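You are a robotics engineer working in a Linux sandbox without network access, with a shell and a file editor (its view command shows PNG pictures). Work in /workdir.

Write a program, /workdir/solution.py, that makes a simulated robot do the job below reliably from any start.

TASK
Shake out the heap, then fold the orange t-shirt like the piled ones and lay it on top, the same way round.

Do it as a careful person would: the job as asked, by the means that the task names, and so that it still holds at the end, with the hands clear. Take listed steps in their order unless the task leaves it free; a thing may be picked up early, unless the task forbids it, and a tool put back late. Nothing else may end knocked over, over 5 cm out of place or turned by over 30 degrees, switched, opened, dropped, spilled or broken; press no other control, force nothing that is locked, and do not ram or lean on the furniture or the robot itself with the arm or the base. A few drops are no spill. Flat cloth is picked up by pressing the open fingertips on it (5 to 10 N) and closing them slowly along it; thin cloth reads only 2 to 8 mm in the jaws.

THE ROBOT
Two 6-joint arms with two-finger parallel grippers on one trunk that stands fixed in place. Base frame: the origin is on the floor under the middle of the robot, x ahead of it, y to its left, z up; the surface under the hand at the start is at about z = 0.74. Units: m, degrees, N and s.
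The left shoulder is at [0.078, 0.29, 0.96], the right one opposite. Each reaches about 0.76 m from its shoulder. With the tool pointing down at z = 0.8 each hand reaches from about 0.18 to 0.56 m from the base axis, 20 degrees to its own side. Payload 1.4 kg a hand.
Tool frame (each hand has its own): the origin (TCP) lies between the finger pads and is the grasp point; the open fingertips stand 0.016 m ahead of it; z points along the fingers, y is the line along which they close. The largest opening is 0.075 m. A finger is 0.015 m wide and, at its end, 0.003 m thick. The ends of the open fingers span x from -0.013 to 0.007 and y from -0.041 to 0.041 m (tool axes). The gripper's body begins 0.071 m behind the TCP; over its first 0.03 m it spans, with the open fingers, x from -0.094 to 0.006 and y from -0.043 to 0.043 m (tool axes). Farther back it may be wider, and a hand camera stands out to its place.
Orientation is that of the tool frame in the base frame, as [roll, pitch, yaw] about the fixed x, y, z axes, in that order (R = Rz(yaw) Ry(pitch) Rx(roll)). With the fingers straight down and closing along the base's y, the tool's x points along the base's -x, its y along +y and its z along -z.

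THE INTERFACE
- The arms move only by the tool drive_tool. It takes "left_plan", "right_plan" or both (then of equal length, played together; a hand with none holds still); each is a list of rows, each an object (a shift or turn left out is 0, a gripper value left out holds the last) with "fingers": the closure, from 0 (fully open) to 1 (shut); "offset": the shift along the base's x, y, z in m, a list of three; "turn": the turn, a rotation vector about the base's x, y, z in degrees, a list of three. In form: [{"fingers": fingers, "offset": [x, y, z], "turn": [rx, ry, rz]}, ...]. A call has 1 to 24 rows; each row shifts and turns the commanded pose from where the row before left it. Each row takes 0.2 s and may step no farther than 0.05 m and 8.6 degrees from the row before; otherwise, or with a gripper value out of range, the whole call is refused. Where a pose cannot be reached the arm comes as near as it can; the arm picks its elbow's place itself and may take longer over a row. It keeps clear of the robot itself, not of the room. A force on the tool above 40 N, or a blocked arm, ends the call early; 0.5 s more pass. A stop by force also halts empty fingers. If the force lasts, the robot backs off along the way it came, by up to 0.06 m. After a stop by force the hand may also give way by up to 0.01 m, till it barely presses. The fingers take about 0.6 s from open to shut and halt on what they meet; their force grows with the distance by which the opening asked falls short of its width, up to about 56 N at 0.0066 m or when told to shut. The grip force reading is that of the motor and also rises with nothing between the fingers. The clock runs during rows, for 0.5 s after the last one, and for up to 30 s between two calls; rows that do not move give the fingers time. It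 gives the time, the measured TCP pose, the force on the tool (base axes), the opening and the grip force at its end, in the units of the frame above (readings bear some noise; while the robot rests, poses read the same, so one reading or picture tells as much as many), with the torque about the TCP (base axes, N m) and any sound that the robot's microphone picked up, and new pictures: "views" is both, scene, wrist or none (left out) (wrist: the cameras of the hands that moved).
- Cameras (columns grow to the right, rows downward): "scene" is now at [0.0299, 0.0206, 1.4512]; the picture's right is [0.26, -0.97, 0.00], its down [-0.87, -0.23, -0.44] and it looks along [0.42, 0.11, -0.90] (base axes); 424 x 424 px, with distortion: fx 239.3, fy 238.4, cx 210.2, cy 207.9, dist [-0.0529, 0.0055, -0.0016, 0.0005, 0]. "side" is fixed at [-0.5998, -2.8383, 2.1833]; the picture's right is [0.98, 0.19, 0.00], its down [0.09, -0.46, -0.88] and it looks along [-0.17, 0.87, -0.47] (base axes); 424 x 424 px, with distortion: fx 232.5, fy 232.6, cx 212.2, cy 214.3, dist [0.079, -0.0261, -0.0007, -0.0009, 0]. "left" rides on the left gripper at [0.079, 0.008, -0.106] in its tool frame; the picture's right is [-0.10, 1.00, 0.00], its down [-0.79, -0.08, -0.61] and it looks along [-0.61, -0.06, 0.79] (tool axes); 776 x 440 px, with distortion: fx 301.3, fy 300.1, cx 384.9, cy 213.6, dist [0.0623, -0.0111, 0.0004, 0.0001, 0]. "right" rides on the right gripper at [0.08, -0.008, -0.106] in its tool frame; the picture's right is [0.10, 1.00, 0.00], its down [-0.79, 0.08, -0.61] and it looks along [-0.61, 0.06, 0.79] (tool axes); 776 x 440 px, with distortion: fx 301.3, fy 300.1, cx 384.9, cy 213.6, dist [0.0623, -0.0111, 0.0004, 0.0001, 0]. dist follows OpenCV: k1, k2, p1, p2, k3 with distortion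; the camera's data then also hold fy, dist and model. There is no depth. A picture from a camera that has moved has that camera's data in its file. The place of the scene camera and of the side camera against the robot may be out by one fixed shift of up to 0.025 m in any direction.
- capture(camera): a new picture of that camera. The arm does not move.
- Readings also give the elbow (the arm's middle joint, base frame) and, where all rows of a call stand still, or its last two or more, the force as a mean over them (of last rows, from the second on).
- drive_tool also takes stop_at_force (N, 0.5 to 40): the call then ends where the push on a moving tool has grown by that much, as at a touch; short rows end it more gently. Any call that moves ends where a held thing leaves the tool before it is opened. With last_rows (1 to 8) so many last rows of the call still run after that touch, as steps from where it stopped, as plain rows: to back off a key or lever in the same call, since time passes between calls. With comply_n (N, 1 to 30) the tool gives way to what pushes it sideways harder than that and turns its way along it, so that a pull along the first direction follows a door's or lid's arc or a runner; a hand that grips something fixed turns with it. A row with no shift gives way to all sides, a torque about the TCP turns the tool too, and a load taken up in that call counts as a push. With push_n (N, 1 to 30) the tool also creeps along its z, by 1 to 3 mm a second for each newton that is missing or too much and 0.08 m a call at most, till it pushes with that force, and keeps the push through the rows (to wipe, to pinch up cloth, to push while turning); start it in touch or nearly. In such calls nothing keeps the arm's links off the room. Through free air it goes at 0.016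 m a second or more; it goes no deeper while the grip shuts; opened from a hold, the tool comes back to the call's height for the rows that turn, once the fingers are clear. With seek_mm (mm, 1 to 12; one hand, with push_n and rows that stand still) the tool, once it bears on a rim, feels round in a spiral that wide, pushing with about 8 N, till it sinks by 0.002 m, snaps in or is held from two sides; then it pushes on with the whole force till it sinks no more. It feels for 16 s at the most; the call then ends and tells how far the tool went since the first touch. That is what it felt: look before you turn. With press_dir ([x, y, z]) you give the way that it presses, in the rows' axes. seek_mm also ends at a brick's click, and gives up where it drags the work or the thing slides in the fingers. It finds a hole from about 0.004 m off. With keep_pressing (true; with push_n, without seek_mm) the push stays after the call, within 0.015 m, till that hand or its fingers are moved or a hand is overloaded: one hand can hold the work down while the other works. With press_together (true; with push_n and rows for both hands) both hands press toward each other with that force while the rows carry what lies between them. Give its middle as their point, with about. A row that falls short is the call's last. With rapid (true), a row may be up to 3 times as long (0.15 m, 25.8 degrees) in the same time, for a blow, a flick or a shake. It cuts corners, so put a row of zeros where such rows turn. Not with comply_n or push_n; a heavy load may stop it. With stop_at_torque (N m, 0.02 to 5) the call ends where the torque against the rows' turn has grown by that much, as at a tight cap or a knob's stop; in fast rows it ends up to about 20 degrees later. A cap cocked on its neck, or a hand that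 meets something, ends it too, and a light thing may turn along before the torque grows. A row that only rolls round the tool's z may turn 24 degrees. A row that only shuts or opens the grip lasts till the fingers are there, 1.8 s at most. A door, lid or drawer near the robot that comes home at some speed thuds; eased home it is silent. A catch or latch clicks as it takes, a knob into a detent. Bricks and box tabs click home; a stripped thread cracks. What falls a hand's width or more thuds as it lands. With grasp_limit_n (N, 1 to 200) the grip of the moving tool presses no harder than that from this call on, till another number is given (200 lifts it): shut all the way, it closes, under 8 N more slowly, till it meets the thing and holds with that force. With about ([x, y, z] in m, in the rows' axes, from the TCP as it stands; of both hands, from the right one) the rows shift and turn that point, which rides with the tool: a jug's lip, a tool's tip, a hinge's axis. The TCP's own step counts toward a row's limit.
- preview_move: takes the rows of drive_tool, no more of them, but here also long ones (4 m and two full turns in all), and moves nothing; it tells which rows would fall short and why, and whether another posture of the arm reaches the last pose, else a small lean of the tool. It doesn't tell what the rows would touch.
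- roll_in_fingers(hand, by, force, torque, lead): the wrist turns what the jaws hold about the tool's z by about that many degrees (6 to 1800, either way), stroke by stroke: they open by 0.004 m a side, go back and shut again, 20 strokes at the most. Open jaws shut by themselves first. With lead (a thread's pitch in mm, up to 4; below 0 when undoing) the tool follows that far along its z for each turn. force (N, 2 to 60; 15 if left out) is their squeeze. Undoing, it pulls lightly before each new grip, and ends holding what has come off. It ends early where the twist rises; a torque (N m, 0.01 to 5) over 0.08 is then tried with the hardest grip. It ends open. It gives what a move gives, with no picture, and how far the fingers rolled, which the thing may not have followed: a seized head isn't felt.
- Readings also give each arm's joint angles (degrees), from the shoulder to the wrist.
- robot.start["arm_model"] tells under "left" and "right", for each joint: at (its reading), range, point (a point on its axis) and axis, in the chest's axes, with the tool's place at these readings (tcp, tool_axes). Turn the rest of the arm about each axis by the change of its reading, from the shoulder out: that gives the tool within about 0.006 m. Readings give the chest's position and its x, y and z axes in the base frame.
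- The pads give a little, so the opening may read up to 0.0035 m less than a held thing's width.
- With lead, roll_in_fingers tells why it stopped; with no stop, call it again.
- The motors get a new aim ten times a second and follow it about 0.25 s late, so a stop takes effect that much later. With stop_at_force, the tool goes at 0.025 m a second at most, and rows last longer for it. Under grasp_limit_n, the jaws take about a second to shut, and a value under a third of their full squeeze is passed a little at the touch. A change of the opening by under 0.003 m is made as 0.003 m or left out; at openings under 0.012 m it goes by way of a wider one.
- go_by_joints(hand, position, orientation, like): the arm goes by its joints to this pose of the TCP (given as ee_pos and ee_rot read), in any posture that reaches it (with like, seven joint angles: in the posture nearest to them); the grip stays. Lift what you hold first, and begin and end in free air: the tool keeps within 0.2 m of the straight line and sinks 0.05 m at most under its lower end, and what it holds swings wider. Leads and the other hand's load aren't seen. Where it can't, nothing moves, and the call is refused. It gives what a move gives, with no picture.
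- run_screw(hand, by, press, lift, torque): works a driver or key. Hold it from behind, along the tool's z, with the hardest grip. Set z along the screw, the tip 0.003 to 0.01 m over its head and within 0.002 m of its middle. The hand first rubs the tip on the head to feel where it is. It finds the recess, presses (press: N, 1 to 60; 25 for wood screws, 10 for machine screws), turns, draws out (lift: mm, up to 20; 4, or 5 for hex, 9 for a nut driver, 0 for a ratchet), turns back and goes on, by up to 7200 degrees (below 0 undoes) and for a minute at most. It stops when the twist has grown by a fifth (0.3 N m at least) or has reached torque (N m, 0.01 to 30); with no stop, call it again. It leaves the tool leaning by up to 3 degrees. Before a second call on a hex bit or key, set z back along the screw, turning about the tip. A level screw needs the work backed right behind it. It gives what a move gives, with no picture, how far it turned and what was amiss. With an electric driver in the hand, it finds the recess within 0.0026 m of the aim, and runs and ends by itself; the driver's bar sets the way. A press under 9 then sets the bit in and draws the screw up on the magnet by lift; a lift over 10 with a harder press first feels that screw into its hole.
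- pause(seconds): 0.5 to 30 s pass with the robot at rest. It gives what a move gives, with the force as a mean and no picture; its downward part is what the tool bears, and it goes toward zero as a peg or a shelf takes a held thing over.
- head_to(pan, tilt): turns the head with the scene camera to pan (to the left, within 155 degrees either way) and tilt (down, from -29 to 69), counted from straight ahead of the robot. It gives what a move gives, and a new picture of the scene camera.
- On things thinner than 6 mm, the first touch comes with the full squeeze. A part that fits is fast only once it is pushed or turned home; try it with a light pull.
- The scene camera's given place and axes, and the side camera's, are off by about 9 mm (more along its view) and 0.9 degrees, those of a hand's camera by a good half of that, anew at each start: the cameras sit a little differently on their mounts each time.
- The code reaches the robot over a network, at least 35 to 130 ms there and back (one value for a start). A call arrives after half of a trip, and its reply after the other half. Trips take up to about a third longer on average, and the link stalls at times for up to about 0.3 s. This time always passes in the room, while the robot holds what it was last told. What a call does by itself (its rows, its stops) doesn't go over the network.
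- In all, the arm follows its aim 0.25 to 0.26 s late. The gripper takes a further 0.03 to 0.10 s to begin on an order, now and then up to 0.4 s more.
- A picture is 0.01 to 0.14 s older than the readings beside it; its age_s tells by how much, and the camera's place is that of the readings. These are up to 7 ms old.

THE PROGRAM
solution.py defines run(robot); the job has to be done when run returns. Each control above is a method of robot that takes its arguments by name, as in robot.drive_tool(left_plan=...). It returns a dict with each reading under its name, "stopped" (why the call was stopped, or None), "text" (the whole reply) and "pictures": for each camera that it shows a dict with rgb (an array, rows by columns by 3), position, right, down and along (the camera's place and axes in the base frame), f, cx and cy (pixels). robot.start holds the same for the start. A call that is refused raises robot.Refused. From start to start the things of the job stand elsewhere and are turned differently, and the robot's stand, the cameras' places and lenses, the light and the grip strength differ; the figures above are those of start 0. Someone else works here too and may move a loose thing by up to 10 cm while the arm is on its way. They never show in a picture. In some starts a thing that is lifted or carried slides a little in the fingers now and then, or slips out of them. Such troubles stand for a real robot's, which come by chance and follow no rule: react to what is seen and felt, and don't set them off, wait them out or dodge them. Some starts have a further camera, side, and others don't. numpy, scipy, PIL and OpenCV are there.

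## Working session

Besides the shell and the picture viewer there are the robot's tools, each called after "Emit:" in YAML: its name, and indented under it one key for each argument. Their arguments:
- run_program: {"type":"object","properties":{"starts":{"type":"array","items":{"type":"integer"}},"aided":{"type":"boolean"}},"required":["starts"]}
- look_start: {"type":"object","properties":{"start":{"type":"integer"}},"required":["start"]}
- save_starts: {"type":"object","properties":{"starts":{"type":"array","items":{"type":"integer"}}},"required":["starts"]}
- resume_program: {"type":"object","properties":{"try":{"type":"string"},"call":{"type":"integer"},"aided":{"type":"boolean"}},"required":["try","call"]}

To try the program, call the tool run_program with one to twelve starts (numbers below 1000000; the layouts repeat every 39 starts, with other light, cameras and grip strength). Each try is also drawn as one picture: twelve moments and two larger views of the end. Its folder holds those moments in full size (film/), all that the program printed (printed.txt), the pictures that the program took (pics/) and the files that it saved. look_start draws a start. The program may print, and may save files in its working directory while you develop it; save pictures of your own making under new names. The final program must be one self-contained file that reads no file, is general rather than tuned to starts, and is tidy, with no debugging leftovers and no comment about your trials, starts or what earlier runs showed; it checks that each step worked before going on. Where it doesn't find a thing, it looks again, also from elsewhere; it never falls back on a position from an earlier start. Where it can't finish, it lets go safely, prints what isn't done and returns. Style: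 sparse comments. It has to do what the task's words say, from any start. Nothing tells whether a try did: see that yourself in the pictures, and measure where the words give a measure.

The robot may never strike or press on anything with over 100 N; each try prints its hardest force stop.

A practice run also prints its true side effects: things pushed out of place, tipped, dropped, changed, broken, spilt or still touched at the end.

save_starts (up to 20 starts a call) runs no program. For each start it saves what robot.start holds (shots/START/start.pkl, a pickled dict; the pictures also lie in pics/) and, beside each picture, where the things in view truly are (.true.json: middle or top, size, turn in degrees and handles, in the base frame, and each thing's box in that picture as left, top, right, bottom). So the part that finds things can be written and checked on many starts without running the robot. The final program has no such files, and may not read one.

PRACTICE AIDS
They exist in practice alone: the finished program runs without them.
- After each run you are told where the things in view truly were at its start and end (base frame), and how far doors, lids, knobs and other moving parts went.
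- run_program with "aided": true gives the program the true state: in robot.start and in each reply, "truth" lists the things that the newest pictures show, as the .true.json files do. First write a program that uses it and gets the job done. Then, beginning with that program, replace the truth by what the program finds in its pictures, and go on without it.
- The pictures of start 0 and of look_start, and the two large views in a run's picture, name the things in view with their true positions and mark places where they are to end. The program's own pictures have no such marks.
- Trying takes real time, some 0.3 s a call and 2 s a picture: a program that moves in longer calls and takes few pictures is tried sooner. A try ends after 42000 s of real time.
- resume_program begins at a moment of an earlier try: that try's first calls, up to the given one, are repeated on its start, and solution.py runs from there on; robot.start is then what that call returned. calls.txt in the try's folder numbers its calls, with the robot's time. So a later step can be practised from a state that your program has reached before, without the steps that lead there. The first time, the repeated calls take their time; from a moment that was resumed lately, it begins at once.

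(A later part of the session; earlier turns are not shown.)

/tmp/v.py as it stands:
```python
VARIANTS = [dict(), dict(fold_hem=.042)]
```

```bash
cd /workdir; cat dev/p3_see.py
```

```text
# ---------------------------------------------------------------- sight

def outline(corners, z, step=.005):
    """Points along a closed line of (along, across) corners, and the normals on its left."""
    points, normals = [], []
    for a, b in zip(corners, np.roll(corners, -1, 0)):
        length = np.linalg.norm(b - a)
        count = max(1, int(length / step))
        points += [[*(a + (b - a) * (i + .5) / count), z] for i in range(count)]
        normals += [vec(a[1] - b[1], b[0] - a[0], 0) / length] * count
    return np.array(points), np.array(normals)


def joined(*outlines):
    return tuple(np.vstack(parts) for parts in zip(*outlines))


# The shirt's frame has its origin in the star on the chest.
HEM, NECK, COLLAR, HALF_WIDTH = -.219, .125, .141, .135
HALF = [(HEM, .135), (-.015, .135), (-.03, .169), (.045, .216), (.103, .113), (.13, .056), (.141, .047),
        (.129, .025)]
SHIRT = np.array(HALF + [(NECK, 0)] + [(a, -b) for a, b in HALF[::-1]])
BACK = SHIRT * (-1, 1)
HALVED = np.maximum(BACK, (-1, -.08))
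STAR = np.array([unit(36 * i)[:2] * (.016 if i % 2 else .04) for i in range(10)])
FOLDED = np.array([(-.083, .062), (-.072, .068), (-.022, .077), (.048, .079), (.066, .075), (.079, .054),
                   (.089, .048), (.083, .03), (.079, 0), (.081, -.02), (.088, -.037), (.078, -.043),
                   (.075, -.062), (.066, -.073), (.05, -.079), (-.064, -.075), (-.077, -.066),
                   (-.083, -.04), (-.087, 0)])
SHOULDER = [(0, .075), (.055, .075), (.072, .068), (.086, .045), (.08, .025)]
COLLAR_END = np.array(SHOULDER + [(.077, 0)] + [(a, -b) for a, b in SHOULDER[::-1]])
FLAT_EDGES = joined(outline(SHIRT, TABLE + .004), outline(STAR, TABLE + .007))
PILE_EDGES = outline(FOLDED, PILE_TOP - .01)
# A colour is its strong channel, its weak one and the least log ratio of the two.
ORANGE, TEAL = (0, 2, .48), (1, 0, .37)
CELL = .002
GRID = np.stack(np.meshgrid(np.arange(.05, .81, CELL), np.arange(-.64, .6, CELL), [0.], indexing='ij'),
                -1)[:, :, 0]
# The ways in which the shirt can lie.
HEAP, FACE_UP, FACE_DOWN, ONE_SIDE_IN, STRIP, PACKET, PILED = range(7)


class View:
    """A picture with its camera."""

    def __init__(self, picture):
        self.position = np.array(picture['position'], float)
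        self.axes = np.array([picture[key] for key in ('right', 'down', 'along')], float).T
        self.focal = vec(picture['f'], picture.get('fy', picture['f']))
        self.centre = vec(picture['cx'], picture['cy'])
        self.lens = picture.get('dist', np.zeros(5))
        self.rgb = cv2.GaussianBlur(picture['rgb'].astype(np.float32), (0, 0), .6) + 3

    def moved(self, change, pivot):
        view, rotation = copy.copy(self), turn(change[3:])
        view.position = pivot + rotation @ (self.position - pivot) + change[:3]
        view.axes = rotation @ self.axes
        return view

    def project(self, points):
        seen = (points - self.position) @ self.axes
        x, y = np.moveaxis(seen[..., :2] / np.maximum(seen[..., 2:], 1e-3), -1, 0)
        k1, k2, p1, p2 = self.lens[:4]
        r = np.minimum(x * x + y * y, 3)
        gain = 1 + k1 * r + k2 * r * r
        return self.centre + self.focal * np.stack([x * gain + 2 * p1 * x * y + p2 * (r + 2 * x * x),
                                                    y * gain + 2 * p2 * x * y + p1 * (r + 2 * y * y)], -1)

    def sample(self, points):
        pixels = self.project(points).astype(np.float32)
        return cv2.remap(self.rgb, pixels, None, cv2.INTER_LINEAR, borderValue=(np.nan,) * 3)

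    def tint(self, colour, points):
        """By how much the colour passes its test at the points, allowing for glare, and its chroma."""
        rgb = self.sample(points)
        strong, weak = rgb[..., colour[0]], rgb[..., colour[1]]
        return np.log(strong / weak) + np.clip(strong / 130 - 1.83, 0, 1) - colour[2], strong - weak

    def cover(self, colour, z):
        """Over GRID at height z: 1 where the colour shows, -1 where another does, 0 where unseen."""
        return np.nan_to_num(np.sign(self.tint(colour, GRID + UP * z)[0]))

    def hide(self, balls):
        """Blanks what these balls of an arm may cover."""
        hidden = np.zeros(self.rgb.shape[:2], np.uint8)
        sizes = (RADII + .015) * self.focal[0] / ((balls - self.position) @ self.axes[:, 2])
        for centre, size in zip(self.project(balls), sizes):
            cv2.circle(hidden, centre.round().astype(int).tolist(), int(np.clip(size, 1, 200)), 1, -1)
        self.rgb[hidden > 0] = np.nan

    def ends(self, colour, points, normals, reach):
        """Where the colour ends along each normal: which were found, and how far out."""
        offsets = np.linspace(-reach, reach, 41)
        level, chroma = self.tint(colour, points[:, None] + normals[:, None] * offsets[:, None])
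        width = int(np.clip(.05 / reach, 2, 8))
        crossing = (level[:, :-2 * width] > 0) & (level[:, 2 * width:] < 0)
        drop = np.where(crossing, np.nan_to_num(chroma[:, :-2 * width] - chroma[:, 2 * width:]), 0)
        middle = offsets[width:-width]
        best = middle[(drop * (1 - .5 * np.abs(middle) / reach)).argmax(1)]
        weight = np.maximum(drop, 0) ** 2 * (np.abs(middle - best[:, None]) < .004)
        return drop.max(1) > 12, (weight @ middle) / (weight.sum(1) + 1e-9)

    def edges(self, colour, points, normals, reach):
        """The same ends in the picture: which were found, their pixels, the pixel normals."""
        found, offsets = self.ends(colour, points, normals, reach)
        spots = points + normals * offsets[:, None]
        pixels = self.project(spots)
        tangent = self.project(spots + np.cross(UP, normals) * 1e-3) - pixels
        return found, pixels[found], (tangent[:, ::-1] * vec(1, -1) / np.sqrt(dot(tangent, tangent)))[found]


class HandCamera:
    """A hand's camera, set right on its mount by the open fingertips that it shows."""

    def __init__(self, picture, tip, attitude, opening):
        view, ends, seen = View(picture), self.ends(tip, attitude, opening), []
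        for column, row in view.project(ends).round().astype(int):
            patch = view.rgb[row - 45:row + 45, column - 35:column + 35]
            behind, finger = np.median(patch[:8].reshape(-1, 3), 0), patch[-8:].reshape(-1, 3)
            finger = finger[np.argsort(finger.sum(1))[:100]].mean(0)
            dark = biggest((patch - (behind + finger) / 2) @ (behind - finger) < 0)
            top = dark.any(1).argmax()
            seen.append([column - 35 + np.nonzero(dark[top:top + 3])[1].mean(), row - 45 + top] if top
                        else [np.nan] * 2)
        self.shift = np.zeros(3)
        if np.isfinite(seen).all():
            fit = least_squares(lambda x: np.r_[(view.project(ends - attitude @ x * .005) - seen).ravel(), x],
                                np.zeros(3))
            if fit.cost < 15:
                self.shift = fit.x * .005

    @staticmethod
    def ends(tip, attitude, opening):
        return tip + np.outer([-1, 1], attitude[:, 1] * (opening / 2 + .0025)) + attitude[:, 0] * .004

    def view(self, picture, tip, attitude, opening):
        """The picture's view, with the gripper blanked."""
        view = View(picture)
        view.position += attitude @ self.shift
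        rows, columns = np.indices(view.rgb.shape[:2])
        for (column, row), outward in zip(view.project(self.ends(tip, attitude, opening)), (-1, 1)):
            down, out = rows - row + 8, (columns - column) * outward
            view.rgb[(down > 120) | (down > 0) & (out > -12 - .15 * down) & (out < 10 + 1.3 * down)] = np.nan
        return view


def biggest(mask):
    count, labels, stats, _ = cv2.connectedComponentsWithStats(mask.astype(np.uint8), connectivity=4)
    return labels == 1 + stats[1:, 4].argmax() if count > 1 else mask


def island(mask):
    """The biggest patch that does not run out over the border, as woodwork and floor do."""
    _, labels = cv2.connectedComponents(np.pad(mask, 1, constant_values=True).astype(np.uint8), connectivity=4)
    return biggest(mask & (labels != labels[0, 0])[1:-1, 1:-1])


def drawn(corners, frame):
    cells = (frame.world(np.c_[corners, np.zeros(len(corners))]) - GRID[0, 0])[:, 1::-1] / CELL
    mask = np.zeros(GRID.shape[:2], np.uint8)
    return cv2.fillPoly(mask, [np.round(cells * 16).astype(np.int32)], 1, shift=4) > 0


def overlap(a, b):
    return (a & b).sum() / max((a | b).sum(), 1)


def adjust(views, things, reaches=(.02, .012, .008, .006), freedom=(.03, .03, 10)):
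    """Fits cameras and things to the edges seen.

    views: (view, pivot, spread of its six errors); things: (colour, edges, frame).
    """
    def state(x):
        cameras, places = x[:6 * len(views)].reshape(-1, 6), x[6 * len(views):].reshape(-1, 3)
        return ([view.moved(c * spread, pivot) for (view, pivot, spread), c in zip(views, cameras)],
                [frame.moved(*(p * freedom)) for (_, _, frame), p in zip(things, places)])

    def misfit(x):
        cameras, frames = state(x)
        return np.concatenate([x] + [
            dot(cameras[i].project(frames[j].world(things[j][1][0][found])) - pixels, normals)[:, 0]
            * 200 / cameras[i].rgb.shape[1] for i, j, (found, pixels, normals) in matches])

    x = np.zeros(6 * len(views) + 3 * len(things))
    for reach in reaches:
        cameras, frames = state(x)
        matches = [(i, j, camera.edges(colour, frames[j].world(points), normals @ frames[j].axes, reach))
                   for i, camera in enumerate(cameras) for j, (colour, (points, normals), _) in enumerate(things)]
        x = least_squares(misfit, x, loss='soft_l1', xtol=1e-3, max_nfev=12).x
    return state(x)


def locate(view, colour, edges, frame, reaches=(.02, .012, .008, .006)):
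    return adjust([(view, view.position, np.zeros(6))], [(colour, edges, frame)], reaches)[1][0]


def silhouette(points, normals, eye, radius):
    """Where the eye sees a rounded edge end, without the far stretches that it only grazes."""
    rays = points - eye
    slant = dot(rays, normals) / -rays[:, 2:]
    keep = slant[:, 0] < 1
    return (points + normals * radius * (np.hypot(slant, 1) - 1))[keep], normals[keep]


def best_turn(mask, corners, middle):
    angle = max(range(-180, 180, 4), key=lambda a: overlap(mask, drawn(corners, Frame(*middle[:2], a))))
    return Frame(*middle[:2], angle)


def collar_shading(view, frame):
    """How uneven the pile's top looks where the frame puts the collar."""
    along, across = np.meshgrid(np.arange(.015, .066, .003), np.arange(-.036, .037, .003))
    shade = np.log(view.sample(frame.world(np.dstack([along, across, 0 * along + PILE_TOP]))).sum(-1))
    return np.nan_to_num(np.abs(cv2.Laplacian(cv2.GaussianBlur(shade, (0, 0), 1), -1))[2:-2, 2:-2]).mean()


def find_pile(view):
    top = biggest(view.cover(TEAL, PILE_TOP - .01) > 0)
    if not .018 < top.sum() * CELL ** 2 < .032:
        return None
    rough = best_turn(top, FOLDED, GRID[top].mean(0))
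    rough = max((rough.moved(angle=angle) for angle in (0, 90, 180, -90)), key=lambda f: collar_shading(view, f))
    pile = locate(view, TEAL, PILE_EDGES, rough)
    return Frame(pile.x, pile.y, (pile.angle + 180) % 360 - 180)


def find_star(view, pile):
    """Where the star of the shirt on the pile lies in the pile's frame, or None if it does not show."""
    z = PILE_TOP + .031
    rgb, orange = view.sample(GRID + UP * z), (view.cover(ORANGE, z) > 0) & drawn(1.2 * FOLDED, pile)
    if not orange.any():
        return None
    seen = np.where(orange, -1., rgb[..., 2] > .5 * np.median(rgb[orange, 0]))

    def pattern(frame):
        return 2. * drawn(.95 * STAR, frame) - drawn(1.4 * STAR, frame)

    star = pile(0, 0) + offset_between(pattern(pile), seen)
    found = pattern(Frame(*star[:2], pile.angle))
    return pile.local(star)[:2] if seen[found > 0].mean() - seen[found < 0].mean() > .7 else None


def collar_offset(view, pile):
    """How far to the left of the pile's middle the collar of the shirt on it lies."""
    points, normals = outline(COLLAR_END, PILE_TOP + .016)
    keep = points[:, 0] > .005
    edges = silhouette(points[keep], normals[keep], pile.local(view.position), .012)
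    return pile.local(locate(view, ORANGE, edges, pile, (.04, .03, .02, .012))(.077, 0))[1] - .005


class Shirt:
    """What a view shows of the shirt on the table."""

    def __init__(self, view):
        # The smaller its outline, the more layers it has and the higher its edges lie.
        area = island(view.cover(ORANGE, TABLE + .007) > 0).sum() * CELL ** 2
        self.view, self.rise = view, .013 if area < .035 else .005 if area < .056 else 0
        self.cloth = island(view.cover(ORANGE, TABLE + .007 + self.rise) > 0)
        self.mask = binary_fill_holes(self.cloth)
        self.area = self.mask.sum() * CELL ** 2
        star = biggest(self.mask & ~self.cloth)
        self.star = GRID[star].mean(0) if .0009 < star.sum() * CELL ** 2 < .003 else None

    def state(self, angle):
        """How it lies, if a folded body is turned nearly by angle."""
        if self.star is not None:
            return FACE_UP if self.spread() else HEAP
        if not self.rise:
            fit, state = max((overlap(self.mask, drawn(BACK, self.face_down())), FACE_DOWN),
                             (overlap(self.mask, drawn(HALVED, self.half_folded(angle))), ONE_SIDE_IN))
            return state if fit > .72 else HEAP
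        _, length, width = self.box(angle)
        if self.area < .85 * 4 * length * width or not .05 < width < .095:
            return HEAP
        return STRIP if length > .145 else PACKET if .07 < length < .11 else HEAP

    def spread(self):
        """Its frame if it lies open with the front up and the collar away from the robot."""
        if self.star is None:
            return None
        frame = locate(self.view, ORANGE, FLAT_EDGES, best_turn(self.mask, SHIRT, self.star))
        return frame if overlap(self.mask, drawn(SHIRT, frame)) > .75 and abs(frame.angle) < 50 else None

    def face_down(self):
        """Its frame, with the first axis toward the hem, when the collar is toward the robot."""
        frames = [self.cover_by(BACK, angle) for angle in range(-19, 30, 3)]
        return self.refit(max(frames, key=lambda frame: overlap(self.mask, drawn(BACK, frame))))

    def half_folded(self, angle):
        """The same frame, turned nearly by angle, when the right side is folded in."""
        return self.refit(self.cover_by(HALVED, angle), -1)

    def cover_by(self, corners, angle):
        """The frame at that angle in which these corners cover it best."""
        frame = Frame(.4, 0, angle)
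        frame = Frame(*(frame(0, 0) + GRID[self.mask].mean(0) - GRID[drawn(corners, frame)].mean(0))[:2], angle)
        return Frame(*(frame(0, 0) + offset_between(drawn(corners, frame) * 1., self.mask * 1.))[:2], angle)

    def refit(self, back, folded=0):
        """The frame of the face-down shirt, fitted to its body's edges except on the folded side."""
        points, normals = outline(SHIRT, TABLE + .004)
        keep = (points[:, 0] > -.19) & (np.abs(points[:, 1]) < .136) & (-points[:, 1] * folded < .06)
        return locate(self.view, ORANGE, (points[keep], normals[keep]), back.moved(angle=180)).moved(angle=-180)

    def changed(self, view):
        """The share of its area by which a later view differs, apart from a margin along its outline."""
        cover = view.cover(ORANGE, TABLE + .007 + self.rise)
        gone = (cover < 0) & (distance_transform_edt(self.cloth) > 5)
        come = island(cover > 0) & (distance_transform_edt(~self.mask) > 5)
        return max(gone.sum(), come.sum()) / self.mask.sum()

    def rim(self):
        """The points and normals of its outline."""
        contours, _ = cv2.findContours(self.mask.astype(np.uint8), cv2.RETR_EXTERNAL, cv2.CHAIN_APPROX_NONE)
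        corners = cv2.approxPolyDP(max(contours, key=len), 1, True)[::-1, 0]
        points, normals = outline(GRID[corners[:, 1], corners[:, 0], :2], TABLE + .004 + self.rise)
        return points + normals * CELL / 2, normals

    def align(self, view, tip):
        """The view of a hand with a fingertip on the table at tip, moved to agree with this one, and how well."""
        drop = UP * (TABLE + .002 - tip[2])
        view, tip = view.moved(np.r_[drop, 0, 0, 0], tip), tip + drop
        near = view.cover(ORANGE, TABLE + .004 + self.rise) * (np.linalg.norm(GRID[..., :2] - tip[:2], axis=-1) < .08)
        shift = -offset_between(self.mask * 2. - 1, near)
        rim = self.rim()
        if self.rise:
            rim = silhouette(*rim, view.position + shift, .6 * self.rise)
        view = adjust([(view.moved(np.r_[shift, 0, 0, 0], tip), tip + shift, vec(.01, .01, .001, 4, 4, 4))],
                      [(ORANGE, rim, Frame(0, 0, 0))], (.03, .025, .02, .012, .008), 0)[0][0]
        seen = np.isfinite(view.sample(rim[0] + rim[1] * vec(-.006, .006)[:, None, None])).all((0, 2))
        return view, view.edges(ORANGE, *rim, .006)[0][seen].mean() if seen.any() else 0

    def widest(self, angle):
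        """The frame midway between its two outermost points across that heading, and half their distance."""
        points, normals = self.rim()
        spots = points - normals * .015
        across = spots @ unit(angle + 90)
        left, right = spots[across.argmax()], spots[across.argmin()]
        x, y, _ = left - right
        return Frame(*(left + right)[:2] / 2, np.degrees(np.arctan2(-x, y))), np.hypot(x, y) / 2

    def follow(self, view, back, side, expected):
        """Where the frame back has gone in a later view, going by the outline of the side left lying."""
        points, normals = self.rim()
        points, normals = back.local(points), normals @ back.axes.T
        keep = side * points[:, 1] < np.where(points[:, 0] < -.1, .03, -.02)
        return locate(view, ORANGE, (points[keep], normals[keep]), expected, (.03, .02, .012, .008))

    def cuff(self, back, side):
        """The outermost point of a sleeve."""
        cells = back.local(GRID[self.mask])[:, :2]
        cells = cells[cells[:, 0] < .03]
        return cells[side * cells[:, 1] >= np.percentile(side * cells[:, 1], 99.7)].mean(0)

    def shoulder(self, back, side, widest, inset):
        """A place that far inside the upper seam of a sleeve, as far out as the sleeve allows."""
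        across = side * min(widest, abs(self.cuff(back, side)[1]) - .017)
        return vec(self.reach(back, across, -1) + .004 + inset * .87, across - side * inset * .5)

    def edge(self, frame, along, side):
        """How far the cloth goes to that side at this place on the first axis."""
        return self.reach(frame.moved(angle=90), -along, side)

    def reach(self, frame, across, sign):
        """How far the cloth goes toward the collar (sign 1) or the hem (sign -1) on that line."""
        cells = frame.local(GRID[self.mask])
        along = cells[np.abs(cells[:, 1] - across) < .008, 0] * sign
        return sign * np.percentile(along, 99.5) if len(along) else 0.

    def box(self, angle):
        """The middle of the folded shirt, turned nearly by angle, with its half length and half width."""
        cells = GRID[self.mask]
        frame = Frame(*cells.mean(0)[:2], angle)
        for _ in range(3):
            local = frame.local(cells)
            stations = np.linspace(*np.percentile(local[:, 0], [12, 85]), 9)
            sides = np.array([np.percentile(local[np.abs(local[:, 0] - a) < .006, 1], [0, 100]) for a in stations])
            slope, across = np.polyfit(stations, sides.mean(1), 1)
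            ends = np.percentile(local[np.abs(local[:, 1]) < .06, 0], [.3, 99.7])
            frame = frame.moved(ends.mean(), across, np.degrees(slope))
        return frame, np.ptp(ends) / 2, np.diff(sides).mean() / 2


def offset_between(first, second, reach=35):
    """How far the second cover of GRID puts a thing from where the first one does."""
    score = cv2.matchTemplate(first.astype(np.float32), second[reach:-reach, reach:-reach].astype(np.float32),
                              cv2.TM_CCORR)
    shifts = reach - np.stack(np.indices(score.shape), -1).reshape(-1, 2)
    return np.r_[shifts[(score.ravel() - .3 * dot(shifts, shifts)[:, 0]).argmax()] * CELL, 0]
```

```bash
cd /workdir; cat dev/p4_job.py
```

```text
# ---------------------------------------------------------------- the job

GAZES = ((-8, 62), (-22, 58), (8, 58))
TRAY_HALF_WIDTH = .115
CREASE_AT_SHOULDER, CREASE_AT_HEM = .08, .053
PINCH_OPENING, HEM_OPENING, FOLD_OPENING = .04, .05, .056
INSET = .01
LEFT_REACH = .78
STAR_ON_PILE = -.017
MOST_STEPS = 20


def crease_of(back, side):
    """The line along which a side is folded, from the shoulder toward the hem."""
    slant = np.degrees((CREASE_AT_HEM - CREASE_AT_SHOULDER) / .28)
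    return back.moved(-.08, side * CREASE_AT_SHOULDER, side * slant)


def pair(frame, z, half, pitch, attitude):
    """Both hands across the frame, half to each side and pitched together; attitude(side) is a hand's own."""
    both = turn([0, 0, frame.angle]) @ turn([0, -pitch, 0])
    return {hand: (frame(0, SIDE[hand] * half, z), both @ attitude(SIDE[hand])) for hand in HANDS}


def flanking(frame, z, half, pitch=0, tilt=60, roll=0):
    """Hands tilted in from the two sides, one finger over the other; roll turns an end over toward the robot."""
    return pair(frame, z, half, pitch, lambda side: facing(0, 0, -side * tilt) @ turn([0, 0, side * roll]))


def astride(frame, z, half, pitch):
    """Hands side by side that close along the first axis."""
    return pair(frame, z, half, pitch, lambda side: turn([-side * 32, 0, 0]) @ facing(-90))


def arch(start, end, height):
    """Poses on an arch from one to the other."""
    return [{hand: (tip + (end[hand][0] - tip) * (1 - np.cos(np.pi * share)) / 2
                    + UP * height * np.sin(np.pi * share),
                    turn(turn_between(attitude, end[hand][1]) * share) @ attitude)
             for hand, (tip, attitude) in start.items()} for share in np.linspace(0, 1, 7)[1:]]


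def reaching(hand, tip, heading):
    """The attitude nearest to that heading in which the hand gets to a place on the table."""
    way = (tip - BASES[hand])[:2]
    far = np.linalg.norm(way)
    return facing(np.interp(far, (.55, .7), (heading, np.degrees(np.arctan2(way[1], way[0])))),
                  np.interp(far, (.4, .55, .7), (5, 20, 48)))


def within_reach(frame, half):
    """The frame, drawn toward the left shoulder until the left hand gets to its place in it."""
    way = (frame(0, half) - BASES['left'])[:2]
    return Frame(*frame(0, 0)[:2] - way * max(1 - LEFT_REACH / np.linalg.norm(way), 0), frame.angle)


class Job:
    def __init__(self, robot):
        self.robot, self.arms = robot, Arms(robot)
        self.gaze, self.camera_shift, self.camera_turn = None, np.zeros(3), np.eye(3)
        self.scene = self.shirt = self.pile = self.cameras = None
        self.state, self.angle, self.misses, self.bias = HEAP, 0, 0, dict.fromkeys(HANDS, np.zeros(3))

    # -- looking

    def view(self, reading):
        view = View(reading['pictures']['scene'])
        view.position, view.axes = view.position + self.camera_shift, view.axes @ self.camera_turn
        return view

    def bare_view(self):
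        """The head's latest view, without the arms."""
        view = self.view(self.arms.reading)
        for hand in HANDS:
            view.hide(Posture(hand, *self.arms.pose(hand)).balls)
        return view

    def see(self, scene):
        """Finds the shirt and the pile, and returns whether both show."""
        self.scene, self.shirt, pile = scene, Shirt(scene), find_pile(scene)
        if self.state == PACKET and scene.cover(ORANGE, PILE_TOP + .016)[drawn(FOLDED, self.pile)].mean() > 0:
            self.state = PILED
            return True
        if pile is None or self.shirt.area < .01:
            return False
        self.pile = self.arms.pile = pile
        state = self.shirt.state(self.angle)
        # What looks more folded than one step can have made it is a heap.
        self.state = state if state <= max(self.state, FACE_UP) + 1 else HEAP
        return True

    def look(self):
        self.arms.park()
        for gaze in GAZES:
            reading = (self.robot.capture(camera='scene') if gaze == self.gaze
                       else self.robot.head_to(pan=gaze[0], tilt=gaze[1]))
            self.gaze = gaze
            if self.see(self.view(reading)):
                return
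        raise Failed('the shirt and the pile are not both in sight')

    def calibrate(self):
        """Sets the head's camera right by what the hands' cameras see from close by."""
        arms, scene, shirt = self.arms, self.scene, self.shirt.spread()
        left = ((shirt(-.02, 0, .79), facing(shirt.angle, -10)) if shirt
                else (GRID[self.shirt.mask].mean(0) + UP * .84, facing(0, -10)))
        arms.travel(arms.arrange({'left': left, 'right': (self.pile(0, 0, .83), facing(self.pile.angle, -10))}),
                    rest=1, views='wrist')
        self.cameras = {hand: HandCamera(*arms.sight(hand)) for hand in HANDS}
        views = [(self.cameras[hand].view(*arms.sight(hand)), arms.pose(hand)[0], vec(.004, .004, .004, 3, 3, 3))
                 for hand in HANDS]
        shift = offset_between(scene.cover(ORANGE, TABLE + .005), views[0][0].cover(ORANGE, TABLE + .005))
        rough = scene.moved(np.r_[shift, 0, 0, 0], scene.position)
        self.see(rough)
        things = [(ORANGE, FLAT_EDGES, self.shirt.spread()), (TEAL, PILE_EDGES, self.pile)]
        cameras, _ = adjust([(rough, rough.position, vec(.02, .02, .02, .7, .7, .7))] + views,
                            [thing for thing in things if thing[2]], (.025, .02, .012, .008, .006))
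        self.camera_shift = cameras[0].position - scene.position
        self.camera_turn = scene.axes.T @ cameras[0].axes
        arms.go(arms.arrange(shifted(arms.aim, UP * .07)))

    def standing(self, hand):
        """The true pose of the pressing fingertips, going by the cloth's edges in the hand's picture."""
        picture, tip, attitude, opening = self.arms.sight(hand)
        view = self.cameras[hand].view(picture, tip, attitude, opening)
        true, agreement = self.shirt.align(view, jaws({hand: (tip, attitude)}, -opening)[hand][0])
        rotation = true.axes @ view.axes.T
        seen = true.position + rotation @ (tip - view.position)
        if agreement < .8 or np.linalg.norm(seen - tip) > .032:
            return vec(*(tip - self.bias[hand])[:2], seen[2]), attitude
        ray = (tip - view.position) / np.linalg.norm(tip - view.position)
        if self.state == PACKET and ray[2] > -.6:  # a grazing view of a thick edge tells no distance
            level = ray * (1, 1, 0) / np.linalg.norm(ray[:2])
            seen -= level * (level @ (seen - tip))
        return seen, rotation @ attitude

    def overhang(self, back, side, goal):
        """How far the crease lies outside its place, at the hem (left hand) and at the shoulder (right hand)."""
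        view = self.bare_view()
        crease, excess = crease_of(self.shirt.follow(view, back, side, goal), side), {}
        for hand, stretch in (('left', (.19, .27)), ('right', (-.02, .04))):
            points = np.array([crease(along, 0, TABLE + .012) for along in np.linspace(*stretch, 15)])
            found, offsets = view.ends(ORANGE, points, points * 0 + side * crease.axes[1], .04)
            excess[hand] = np.median(offsets[found]) if found.sum() > 3 else 0.
        return excess

    def landing(self):
        """How far ahead the shirt lies on the pile and its collar to the left, unless an arm hides it."""
        star = find_star(self.view(self.arms.reading), self.pile)
        return (0., 0.) if star is None else (star[0] - STAR_ON_PILE, collar_offset(self.bare_view(), self.pile))

    def tray_rim(self):
        """How far to the left the pile's tray goes where the shirt is folded."""
        return max(self.pile(x - self.pile.x, TRAY_HALF_WIDTH)[1] for x in (.36, .46))

    def berth(self):
        """Where the star of the open shirt can lie clear of the tray."""
        y = max(self.tray_rim() + .235, .095)
        return Frame(np.interp(y, (.1, .15), (.4, .418)), y, 5)

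    # -- handling

    def aims(self, wish):
        return self.arms.arrange(shifted(wish, self.bias))

    def carry(self, *wishes, **options):
        self.arms.carry(*map(self.aims, wishes), **options)

    def swing(self, *wishes, **options):
        """Carries with as little turning of the wrists as the wishes allow."""
        self.arms.carry(*self.arms.chain(*(shifted(wish, self.bias) for wish in wishes)), **options)

    def set_down(self, poses, opening, force, dips=None):
        """Presses the open fingertips on the table at these places, and returns the poses that it took.

        The jaws are brought to these slopes (degrees along the tool's y) if any are given.
        """
        arms, places = self.arms, {hand: tip for hand, (tip, _) in poses.items()}
        clear = UP * (.025 + 1.5 * self.shirt.rise)
        arms.travel(arms.arrange(shifted(parted(poses, .025), UP * .11)))
        ways, self.bias = [shifted(poses, clear + UP * .005)], dict.fromkeys(HANDS, np.zeros(3))
        for tries in range(3):
            arms.go(*ways, openings=[opening])
            arms.press(poses, force, views='wrist' if tries else 'both')
            if not tries and self.shirt.changed(self.bare_view()) > .06:
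                raise Missed('the shirt does not lie where it was seen')
            better, right = {}, True
            for hand, pose in poses.items():
                aim, attitude = sunk(hand, pose, arms.pose(hand)[0][2] - .001)
                tip, true = self.standing(hand)
                self.bias[hand] = arms.pose(hand)[0] - tip
                miss = (places[hand] - tip)[:2]
                slope = np.cross(UP, true[:, 1]) * (np.degrees(true[2, 1]) - dips[hand] if dips else 0)
                right &= np.linalg.norm(miss) < .005 and np.linalg.norm(slope) < 2
                better[hand] = aim + vec(*miss, 0), turn(slope) @ attitude
            if right or tries == 2:
                return poses
            poses, ways = better, [shifted(arms.aim, clear), shifted(better, clear - UP * .007)]

    def take(self, wish):
        """Pinches up the shirt at its edge with both hands, the outer fingers lower, and returns their poses."""
        poses = self.arms.arrange(wish, shifted(wish, UP * .04), level=True)
        middle, dip = GRID[self.shirt.mask].mean(0), 1.5 + self.misses
        dips = {hand: dip * np.sign((middle - tip)[:2] @ attitude[:2, 1]) for hand, (tip, attitude) in poses.items()}
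        self.set_down({hand: (tip, attitude @ turn([dips[hand] * attitude[2, 2], 0, 0]))
                       for hand, (tip, attitude) in poses.items()}, PINCH_OPENING, 6 + self.misses, dips)
        self.arms.pinch(PINCH_OPENING)
        if not all(self.arms.holding(.0009)):
            raise Missed('the fingers got no hold of the shirt')
        return poses

    def straddle(self, wish, opening, *others, level=False):
        """Sets the lower fingertips of tilted jaws on the table at the wished places; the others are reached too."""
        fitted = self.arms.arrange(jaws(wish, opening), jaws(shifted(wish, UP * .04), opening), *others, level=level)
        poses = jaws({hand: (wish[hand][0], fitted[hand][1]) for hand in HANDS}, opening)
        return self.arms.grounded(self.set_down(poses, opening, 3), opening)

    def slide(self, starts, ends):
        """Presses the fingertips on the cloth at the starts, and slides it to the ends."""
        arms = self.arms
        first, last = (arms.arrange({hand: (tip + UP * .003, reaching(hand, tip, 0)) for hand, tip in tips.items()})
                       for tips in (starts, ends))
        arms.travel(arms.arrange(shifted(first, UP * .1)))
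        arms.go(shifted(first, UP * .03), openings=[.015])
        arms.press(first, 3)
        arms.go({hand: pressing(hand, vec(*tip[:2], arms.pose(hand)[0][2]), attitude, 3)
                 for hand, (tip, attitude) in last.items()}, speed=.025, stop_at_force=25)
        arms.go(*(shifted({hand: arms.pose(hand) for hand in HANDS}, UP * rise) for rise in (.015, .1)), speed=.1)

    def put_down(self):
        """Lowers whatever the hands still hold on to the free table, and lets go."""
        arms = self.arms
        arms.ease()
        if any(arms.holding()):
            middle = np.mean([tip for tip, _ in arms.aim.values()], 0)
            by_pile = middle[1] < self.tray_rim() + .08
            stops = [vec(*middle[:2], 1.05), self.berth()(0, 0, 1.05)] if by_pile else [middle]
            stops.append(vec(*stops[-1][:2], min(FLOOR + .05, middle[2])))
            arms.go(*arms.chain(*(shifted(arms.aim, stop - middle) for stop in stops)), speed=.1)
        arms.let_go()

    # -- the steps

    def shake_out(self):
        """Lifts the shirt by its hem corners, or a heap by two far points, and shakes it out."""
        shirt = self.shirt.spread()
        if shirt and min(shirt(HEM, across)[0] for across in (-.125, .125)) < (.25 if self.misses else .27):
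            self.draw_out(shirt)
            self.look()
            shirt = self.shirt.spread()
        grip, half = ((shirt.moved(HEM + .009), HALF_WIDTH - .011) if shirt
                      else self.shirt.widest((0, 25, -25, 0)[self.misses]))
        self.shake_and_lay(grip, max(half, .045))

    def draw_out(self, shirt):
        """Draws the shirt by its shoulders to where the hands have room at its hem."""
        goal = Frame(.51, (shirt.y + self.berth().y) / 2, shirt.angle / 3)
        self.slide(*({hand: frame(.06, SIDE[hand] * .1, FLOOR) for hand in HANDS} for frame in (shirt, goal)))

    def shake_and_lay(self, grip, half):
        """Shakes the hanging shirt and lays it face down, the collar toward the robot."""
        arms, place, length = self.arms, self.berth().moved(-COLLAR), COLLAR - HEM - .009

        def holding(frame, height, pitch, share=1., tilt=10, taut=.006):
            headings = {1: 65 + 50 * share, -1: 115 - 50 * share}
            return pair(frame, FLOOR + height, half + taut, pitch,
                        lambda side: turn([-side * tilt, 0, 0]) @ facing(headings[side]))

        held = self.take(holding(grip, 0, 0, 0, 0, 0))
        self.carry(shifted(held, UP * .05 + grip.axes[0] * .01), holding(grip.moved(.06), .15, 10, .3),
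                   holding(grip.moved(.1), .26, 30, .6), holding(place.moved(.08), length + .05, 45, .8), speed=.2)
        high = self.aims(holding(place.moved(.08), length + .08, 45, .8))
        low = shifted(high, -UP * .045)
        arms.play([high, low] * 3 + [low] * 2, rapid=True)
        self.carry(holding(place.moved(-.03), length + .025, 45, .8), speed=.12)
        self.carry(*(holding(place.moved(along), height, pitch) for along, height, pitch in (
            (-.02, length - .015, 45), (.05, length - .08, 35), (length - .16, .15, 15), (length - .07, .07, 5),
            (length - .01, .014, 5))), speed=.15)
        arms.play([arms.aim] * 2, openings=[.03])
        combed = shifted(arms.aim, {hand: vec(.035, SIDE[hand] * .035, 0) @ place.axes for hand in HANDS})
        arms.go(*(arms.arrange(shifted(parted(combed, out), UP * up)) for out, up in ((0, 0), (.01, .03), (.02, .1))),
                speed=.1)

    def smooth(self):
        """Strokes both sleeves outward, and so draws the shirt to where both hands can fold it."""
        back = self.shirt.face_down()
        goal = Frame(min(back.x, .42), back.y, back.angle)
        self.slide({hand: back(*self.shirt.cuff(back, side) + (.003, -side * .022), FLOOR)
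                    for hand, side in SIDE.items()},
                   {hand: goal(-.045, side * .205, FLOOR) for hand, side in SIDE.items()})

    def fold_right(self):
        back, rim = self.shirt.face_down(), self.tray_rim()
        self.fold_side(back, -1, max(back.y - max(rim + .15, np.clip(rim + .19, .055, .07)), 0))

    def fold_left(self):
        back = self.shirt.half_folded(self.angle)
        self.fold_side(back, 1, max(self.tray_rim() + .165 - back(-.08, 0)[1], 0))

    def fold_side(self, back, side, shift):
        """Draws the shirt outward by shift at a hem corner and a sleeve, and lays that side over the back."""
        hem = self.shirt.reach(back, side * .11, 1) - .02
        widest = .2 if side < 0 else np.clip(.26 - back(-.06, 0)[1], .15, .2)
        spots = {'left': vec(hem, self.shirt.edge(back, hem, side) - side * INSET),
                 'right': self.shirt.shoulder(back, side, widest, INSET)}
        headings = {'left': back.angle, 'right': back.angle + (55 if side > 0 else -45)}
        held = self.take({hand: (back(*spot, FLOOR), reaching(hand, back(*spot), headings[hand]))
                          for hand, spot in spots.items()})
        goal = back.moved(0, side * shift)
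        crease = crease_of(goal, side)
        places = {hand: crease.local(goal(*spot))[:2] * vec(1, side) for hand, spot in spots.items()}
        lengths = {hand: radius - (.047 if side > 0 and hand == 'right' else .035)
                   for hand, (_, radius) in places.items()}
        laid = {'left': turn(crease.axes[0] * side * 45) @ held['left'][1],
                'right': turn(-goal.axes[1] * 20) @ facing(goal.angle - side * 55)}
        sleeve_lift = (np.interp(goal(*spots['right'])[1] - self.tray_rim(), (-.04, -.01), (.06, 0))
                       + (.04 if side * shift > .01 else 0))

        def holding(out, up, share):
            poses = {}
            for hand, (along, radius) in places.items():
                radius = np.interp(out, (-1, 1), (lengths[hand], radius))
                height = .02 + max(up * radius, sleeve_lift if hand == 'right' and out >= 0 else 0)
                poses[hand] = (crease(along, side * out * radius, FLOOR + height),
                               turn(turn_between(held[hand][1], laid[hand]) * share) @ held[hand][1])
            return poses

        self.carry(shifted(held, UP * .012), holding(1, 0, 0), holding(.6, .35, .15), holding(0, .65, .55),
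                   holding(-.5, .4, .9), holding(-1, 0, 1), speed=.1, views='scene')
        for _ in range(3):
            excess = self.overhang(back, side, goal)
            if max(excess.values()) < .004:
                break
            for hand in HANDS:
                lengths[hand] = min(lengths[hand] + np.clip(1.8 * excess[hand], -.008, .04), .135)
            self.carry(holding(-1, 0, 1), speed=.05, views='scene')
        self.arms.let_go()
        self.angle = goal.angle

    def fold_hem(self):
        """Clasps the hem from both sides and carries it over on to the shoulders."""
        arms, (strip, length, _) = self.arms, self.shirt.box(self.angle)
        along = min(self.shirt.reach(strip, across, 1) for across in (-.04, .04)) - .018
        right, left = (self.shirt.edge(strip, along - .005, side) for side in (-1, 1))
        grip, half = strip.moved(along, (left + right) / 2), (left - right) / 2 + .012
        wish = flanking(grip, FLOOR, half)
        start = self.straddle(wish, HEM_OPENING, jaws(shifted(parted(wish, .025 - half), UP * .005), .02))
        under = arms.wedge(parted(start, .04 - half), HEM_OPENING)
        arms.gather(under, parted(under, -.02), HEM_OPENING)
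        if not all(arms.holding(.0012)):
            raise Missed('the fingers got no hold of the hem')
        start = self.aims(flanking(grip, FLOOR + .02, .018))
        over, laid = (self.aims(flanking(strip.moved(.046 - length), FLOOR + height, half, 15, 50, 112))
                      for height, half in ((.065, .018), (.04, .043)))
        arms.carry(start, *map(arms.arrange, arch(start, over, .068)), speed=.12)
        arms.carry(laid, speed=.04)
        arms.unclasp(-strip.axes[0] * .035 + UP * .004)
        self.angle = strip.angle

    def stack(self):
        """Lifts the folded shirt by its fold and lays it on the pile."""
        packet, length, _ = self.shirt.box(self.angle)
        right, left = (self.shirt.edge(packet, length - .03, side) for side in (-1, 1))
        grip, half = packet.moved(0, (left + right) / 2), max((left - right) / 2 - .027, .045)
        right, left = (self.shirt.reach(grip, side * half, 1) for side in (-1, 1))
        grip = grip.moved((left + right) / 2, 0, np.degrees((right - left) / 2 / half)).moved(.01)
        start = self.straddle(astride(grip, FLOOR, half, -15 - 4 * self.misses), FOLD_OPENING, level=True)
        self.arms.gather(start, shifted(start, -grip.axes[0] * .037), FOLD_OPENING)
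        if not all(self.arms.holding(.0052 - .001 * self.misses)):
            raise Missed('the fingers got no hold of the fold')
        half, high = half + .004, PILE_TOP + 2 * length + .005
        self.swing(*(astride(grip.moved(along), z, half, pitch) for along, z, pitch in (
            (-.045, FLOOR + .025, -10), (-.06, FLOOR + .08, -10), (-.105, FLOOR + .15, 0), (-.105, high, 10))),
            speed=.12, views='scene')
        pile = find_pile(self.view(self.arms.reading))
        if pile and np.linalg.norm(self.pile.local(pile(0, 0))) > .008:
            self.pile = self.arms.pile = pile
        self.drape(grip.moved(-.105), half, length, high)

    def drape(self, start, half, length, high):
        """Sets the hanging collar down on the pile and draws the fold back, so that the front comes up."""
        over, end, skew = within_reach(self.pile.moved(.065), half), self.pile.moved(.036 - length), 0
        # Far out the left hand lies nearly level, and needs more room above the pile.
        low = PILE_TOP + np.interp(np.linalg.norm((end(0, half) - BASES['left'])[:2]), (.64, .72), (.028, .04))

        def holding(share, z):
            frame = over.toward(end, share)
            along_cloth = share * frame.axes[0] - (1 - share) * UP
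            return shifted(astride(frame, z, half, 62 - 10 * share),
                           {hand: along_cloth * skew * SIDE[hand] for hand in HANDS})

        ways = [astride(start.toward(over, share), high, half, 10 + 52 * share) for share in (.25, .5, .75)]
        for tries_left in (2, 1, 0):
            down = [holding(0, high - .045), holding(.5, PILE_TOP + length - .006), holding(1, low)]
            self.swing(*ways, holding(0, high), speed=.13)
            self.swing(*down, speed=.08, views='scene')
            ahead, aside = self.landing()
            farther = within_reach(over.moved(np.clip(-ahead, 0, .02)), half)
            gain = over.local(farther(0, 0))[0]
            if gain < .013 and abs(aside) < .011 or not tries_left:
                break
            ways, over, end = down[1::-1], farther, end.moved(gain)
            skew = np.clip(skew + aside * half / .13, -.014, .014)
        if ahead > .004:
            end = end.moved(-min(ahead, .02))
            self.swing(holding(1, low), speed=.04)
        self.arms.play([shifted(self.arms.aim, UP * rise) for rise in (0, .005, .01)], openings=[.03])
        self.arms.let_go()

    # -- the whole

    def attempt(self, step):
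        """Takes the step, lets go safely if it fails, and looks at what has come of it."""
        try:
            step()
        except Missed:
            self.arms.ease()
            self.arms.let_go()
        except Failed:
            self.put_down()
        self.look()

    def following(self, step):
        """The step that the shirt needs next."""
        if self.state == FACE_DOWN:
            return self.fold_right if step in (self.smooth, self.fold_right) else self.smooth
        return {ONE_SIDE_IN: self.fold_left, STRIP: self.fold_hem, PACKET: self.stack}.get(self.state, self.shake_out)

    def flaws(self):
        """What is amiss with the shirt on the pile."""
        below, above = (self.scene.cover(ORANGE, PILE_TOP + height) > 0 for height in (.008, .022))
        cells = self.pile.local(GRID[island(below & above)])[:, :2]
        off = np.abs(np.percentile(cells, [.2, 99.8], axis=0) - (FOLDED.min(0), FOLDED.max(0))).max()
        return ([f"an edge of the shirt is {off * 100:.1f} cm off the pile's"] * int(off > .025)
                + ['its front does not show on top'] * (find_star(self.scene, self.pile) is None))

    def do(self):
        """Does the job and returns what is amiss."""
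        self.look()
        self.calibrate()
        self.look()
        step = self.shake_out
        for _ in range(MOST_STEPS):
            self.attempt(step)
            if self.state == PILED:
                return self.flaws()
            last, step = step, self.following(step)
            self.misses = self.misses + 1 if step == last else 0
            if self.misses > 3:
                break
        raise Failed(f"the step '{step.__name__.replace('_', ' ')}' does not work")

    def give_up(self):
        for step in (self.put_down, self.arms.park):
            with suppress(Failed, self.robot.Refused):
                step()


def run(robot):
    job = Job(robot)
    try:
        flaws = job.do()
    except (Failed, robot.Refused) as error:
        job.give_up()
        flaws = [f'the shirt is not folded and on the pile ({error})']
    for flaw in flaws:
        print('Not done:', flaw)
```

```bash
cd /workdir; cat dev/dbg.py dev/v.py; ls runs | tail -30; cat dev/en.py dev/sd.py dev/fw.py
```

```text
# ================================================================ development only
import os, time, traceback, pickle
START = int(os.getcwd().split('start')[-1].split('_')[0]) if 'start' in os.getcwd() else 0
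LOG = open('log.txt', 'w')
def log(*a): print(*a, file=LOG, flush=True)
def truth_frames(T):
    o = [t for t in T if 'orange' in t['name']]; p = [t for t in T if 'teal' in t['name']]
    return (o[0] if o else None), (Frame(*p[0]['centre'][:2], p[0]['yaw'] + 90) if p else None)
def fs(f): return 'None' if f is None else '(%.3f %.3f %.1f)' % (f.x, f.y, f.angle)
class Spy:
    def __init__(s, robot): s.robot = robot; s.start = robot.start; s.Refused = robot.Refused; s.t0 = time.time(); s.job = None; s.n = 0; s.T = robot.start.get('truth')
    def __getattr__(s, name):
        def call(**k):
            fr = [f.name for f in traceback.extract_stack()[:-1] if f.name not in ('<module>', 'run', 'run0', 'play', 'go', '<listcomp>', 'see', 'attempt', 'shake_and_lay')]
            fr = fr[fr.index('do') + 1:] if 'do' in fr else fr[-3:]
            tag = '>'.join(fr)
            if name == 'drive_tool' and 'views' not in k:
                for key, v in SPY_VIEWS.items():
                    if tag.startswith(key[0]) and key[1] in tag: k['views'] = v
            r = getattr(s.robot, name)(**k); s.n += 1
            line = '%03d %-28s t=%.0f/%.0f' % (s.n, tag, r.get('time', 0), time.time() - s.t0)
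            if name == 'drive_tool':
                for h in HANDS:
                    if h + '_plan' in k:
                        R = Rotation.from_euler('xyz', r[h + '_ee_rot'], degrees=True).as_matrix(); p = np.array(r[h + '_ee_pos']) + TIP * R[:, 2]
                        line += ' | %s %s e%s F%s g%.4f' % (h[0], p.round(3), ((p - s.job.arms.aim[h][0]) * 1e3).round().astype(int), np.round(r.get(h + '_mean force', r[h + '_force'])).astype(int), r[h + '_finger_gap'])
            log(line)
            if r.get('stopped') or 'short by' in r.get('text', ''):
                t = [l for l in r['text'].split('\n') if 'short by' in l or 'stopped in' in l]; log('   !!', t, [(r[h + '_ee_rot'], r[h + '_joint angles']) for h in HANDS]); print('!!', s.n, tag, str(t)[2:32])
            if r.get('truth') and r.get('pictures'):
                s.T = r['truth']; o, p = truth_frames(s.T)
                if o: log('      T', 'c',  o['centre'], 'top', o['top_z'], 'open', o['lies_open'], 'neck', o['neck'], 'own', o['own_corners'], 'pile', fs(p), 'corners', o['corners'])
            return r
        return call
SPY_VIEWS = {('stack', 'swing'): 'scene', ('fold_hem', 'carry'): 'scene'}
see0 = Job.see
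def see(self, scene):
    ok = see0(self, scene); pickle.dump(scene, open('see%03d.pkl' % self.robot.n, 'wb'), protocol=4) if 0 else np.savez_compressed('see%03d.npz' % self.robot.n, rgb=(scene.rgb - 3).round().clip(0, 255).astype(np.uint8), position=scene.position, axes=scene.axes, focal=scene.focal, centre=scene.centre, lens=scene.lens); sh = self.shirt; sp = sh.spread(); hv = None
    msg = 'see: pile %s state %d area %.4f' % (fs(self.pile), self.state, sh.area)
    if sp: msg += ' spread %s ov %.3f hem %s' % (fs(sp), overlap(sh.mask, drawn(SHIRT, sp)), [round(float(sh.reach(sp, a, -1)), 3) for a in (.1, 0, -.1)])
    if .01 < sh.area < .07 and self.state != PILED: bx = sh.box(8); msg += ' box %s %.3f x %.3f' % (fs(bx[0]), 2 * bx[1], 2 * bx[2])
    if hv: msg += ' halved %s fold %.3f slope %.2f hemtips %s' % (fs(hv[0]), hv[1], hv[2], [round(float(sh.reach(hv[0], a, 1)), 3) for a in (.125, -.125)])
    if self.robot.T:
        o, p = truth_frames(self.robot.T); f = sp or (hv and hv[0])
        if p and self.pile: msg += ' | pile err %s %.1f' % ((p.local(self.pile(0, 0))[:2] * 1e3).round(), self.pile.angle - p.angle)
        if o and f: msg += ' neck %s open %.2f top %.3f hem %s' % ((f.local(np.array(o['neck']))[:2] * 1e3).round(), o['lies_open'], o['top_z'], (f.local(np.array(o['own_corners'][:2]))[:, :2] * 1e3).round().tolist())
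    log('   ', msg)
    return ok
Job.see = see
init0 = Job.__init__
def init(self, robot): init0(self, robot); robot.job = self
Job.__init__ = init
run0 = run
def closeup(spy):
    job = spy.job; p = job.pile
    if spy.T: p = truth_frames(spy.T)[1] or p
    job.arms.travel(job.arms.arrange({'right': (p(-.03, 0, .92), facing(p.angle, -5))}), views='wrist', openings=[.075])
    job.arms.travel(job.arms.arrange({'right': (p(-.03, -.1, .89), facing(80, 20))}), views='wrist')
    job.arms.park(views='scene')
    pickle.dump((job.camera_shift, job.camera_turn), open('cam.pkl', 'wb'))
    o, p = truth_frames(spy.T or [])
    if o and p: print('END c', (p.local(np.array(o['centre']))[:2] * 1e3).round(), 'top', o['top_z'], 'neck', (p.local(np.array(o['neck']))[:2] * 1e3).round())
def run(robot):
    spy = Spy(robot)
    run0(spy)
    if spy.job.state == PILED: closeup(spy)
stand0 = Job.standing
def standing(self, hand):
    t0 = time.process_time(); out = stand0(self, hand); tip, att = self.arms.pose(hand)
    log('       stand', hand, 'off', ((out[0] - tip) * 1e3).round(), 'rot(tool)', (att.T @ turn_between(att, out[1])).round(1), 'slope %.1f' % np.degrees(out[1][2, 1]), 'agree %.2f' % AG[0], 'at', out[0][:2].round(3), 'cpu %.1f' % (time.process_time() - t0))
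    return out
Job.standing = standing
align0 = Shirt.align
NA = [0]; AG = [0]
def align(self, view, tip):
    out = align0(self, view, tip); im = np.ascontiguousarray(np.nan_to_num(view.rgb, nan=60).clip(0, 255).astype(np.uint8)[:, :, ::-1])
    for x, y in out[0].project(self.rim()[0]).clip(-9, 999): cv2.circle(im, (int(x), int(y)), 1, (255, 0, 0), -1)
    AG[0] = out[1]; NA[0] += 1; cv2.imwrite('al%02d.jpg' % NA[0], im[:350]); return out
Shirt.align = align
down0 = Job.set_down
def set_down(self, wish, *a):
    log('       wish', {h: wish[h][0][:2].round(3).tolist() for h in wish}); return down0(self, wish, *a)
Job.set_down = set_down
cal0 = Job.calibrate
def calibrate(self):
    cal0(self); pickle.dump((self.camera_shift, self.camera_turn, {h: c.shift for h, c in self.cameras.items()}, self.gaze), open('state.pkl', 'wb'))
Job.calibrate = calibrate
def restore(self, run):
    self.camera_shift, self.camera_turn, shifts, self.gaze = pickle.load(open('/workdir/runs/%s_start%d/state.pkl' % (run, START), 'rb'))
    self.cameras = {h: HandCamera.__new__(HandCamera) for h in HANDS}
    for h in HANDS: self.cameras[h].shift = shifts[h]
over0 = Job.overhang
def overhang(self, back, side, goal):
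    e = over0(self, back, side, goal); v = self.bare_view(); f = self.shirt.follow(v, back, side, goal)
    log('       overhang', side, {h: round(float(x) * 1e3, 1) for h, x in e.items()}, 'body', (goal.local(f(0, 0))[:2] * 1e3).round(), round(f.angle - goal.angle, 1))
    A, B = np.meshgrid(np.arange(.27, -.19, -.002), np.arange(.24, -.24, -.002), indexing='ij')
    im = np.ascontiguousarray(np.nan_to_num(v.sample(f.world(np.dstack([A, B, A * 0 + .75])))).clip(0, 255).astype(np.uint8)[:, :, ::-1])
    for y in (0, -.08, .08): cv2.line(im, (int((.24 - y) / .002), 0), (int((.24 - y) / .002), 230), (255, 255, 0), 1)
    cv2.imwrite('ov%03d.jpg' % self.robot.n, im); return e
Job.overhang = overhang
land0 = Job.landing
def landing(self):
    f = land0(self); log('       landing', (np.array(f) * 1e3).round()); return f
Job.landing = landing
def minit(self, *a): Exception.__init__(self, *a); log('   ' + type(self).__name__.upper(), *a); print(type(self).__name__, *a)
Failed.__init__ = minit
ch0 = Shirt.changed
def changed(self, view):
    c = ch0(self, view); log('       changed %.3f' % c); return c
Shirt.changed = changed

051_start41
051_start45
051_start5
051_start55
051_start8
052_start12
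052_start15
052_start17
052_start2
052_start4
052_start40
052_start46
052_start49
052_start53
052_start57
052_start58
052_start9
053_start40
054_start20
054_start21
054_start22
054_start23
054_start24
054_start25
054_start26
054_start27
054_start28
054_start29
054_start30
054_start31
# en.py dirs : packet on the table, end from above, end close-up (two runs a row)
import sys,subprocess,cv2,numpy as np
src=open('/workdir/dev/ga.py').read().replace("np.hstack(ims+[im,cu])","np.hstack([ims[3],im,cu])").replace("cv2.imwrite('/workdir/m.png',np.vstack(rows)[:,:,::-1])","sheet(rows,2)")
exec(src)
# sd.py dirs : the end from the side
import sys,glob,cv2,numpy as np
ims=[]
for d in sys.argv[1:]:
    im=cv2.imread(sorted(glob.glob(d+'/pics/*_right.png'))[-1])[0:270,188:588].astype(np.float32); im=(im*115/im.mean()).clip(0,255).astype(np.uint8)
    cv2.putText(im,d.split('start')[-1],(2,12),0,.45,(0,255,255),1); ims.append(im)
while len(ims)%3: ims.append(ims[0]*0)
cv2.imwrite('m.png',np.vstack([np.hstack(ims[i:i+3]) for i in range(0,len(ims),3)]))
import sys,glob,re,pickle,os
exec(''.join(open(f'/workdir/dev/{n}.py').read() for n in('p1_base','p2_arm','p3_see','p4_job')))
sys.path.insert(0,'/workdir/dev'); import vis
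for d in sys.argv[1:]:
    if not os.path.exists(d+'/cam.pkl'): continue
    L=open(d+'/log.txt').read(); fs=sorted(glob.glob(d+'/pics/*_scene.png')); sh,tw=pickle.load(open(d+'/cam.pkl','rb'))
    def vw(f): v=View(vis.load(f)); v.position=v.position+sh; v.axes=v.axes@tw; return v
    j=Job.__new__(Job); j.pile=Frame(*map(float,re.findall(r'see: pile \(([^)]*)\)',L)[-1].split())); j.state=PACKET; j.angle=0
    s=find_star(vw(fs[-2]),j.pile); j.see(vw(fs[-1]))
    cells=j.pile.local(GRID[island((j.scene.cover(ORANGE, PILE_TOP + .008) > 0)&(j.scene.cover(ORANGE, PILE_TOP + .022) > 0))])[:, :2]
    print(d[5:],None if s is None else (s*1e3).round(),j.state,((np.percentile(cells,[.2,99.8],axis=0)-(FOLDED.min(0),FOLDED.max(0)))*1e3).round().T.ravel(),j.flaws())
```

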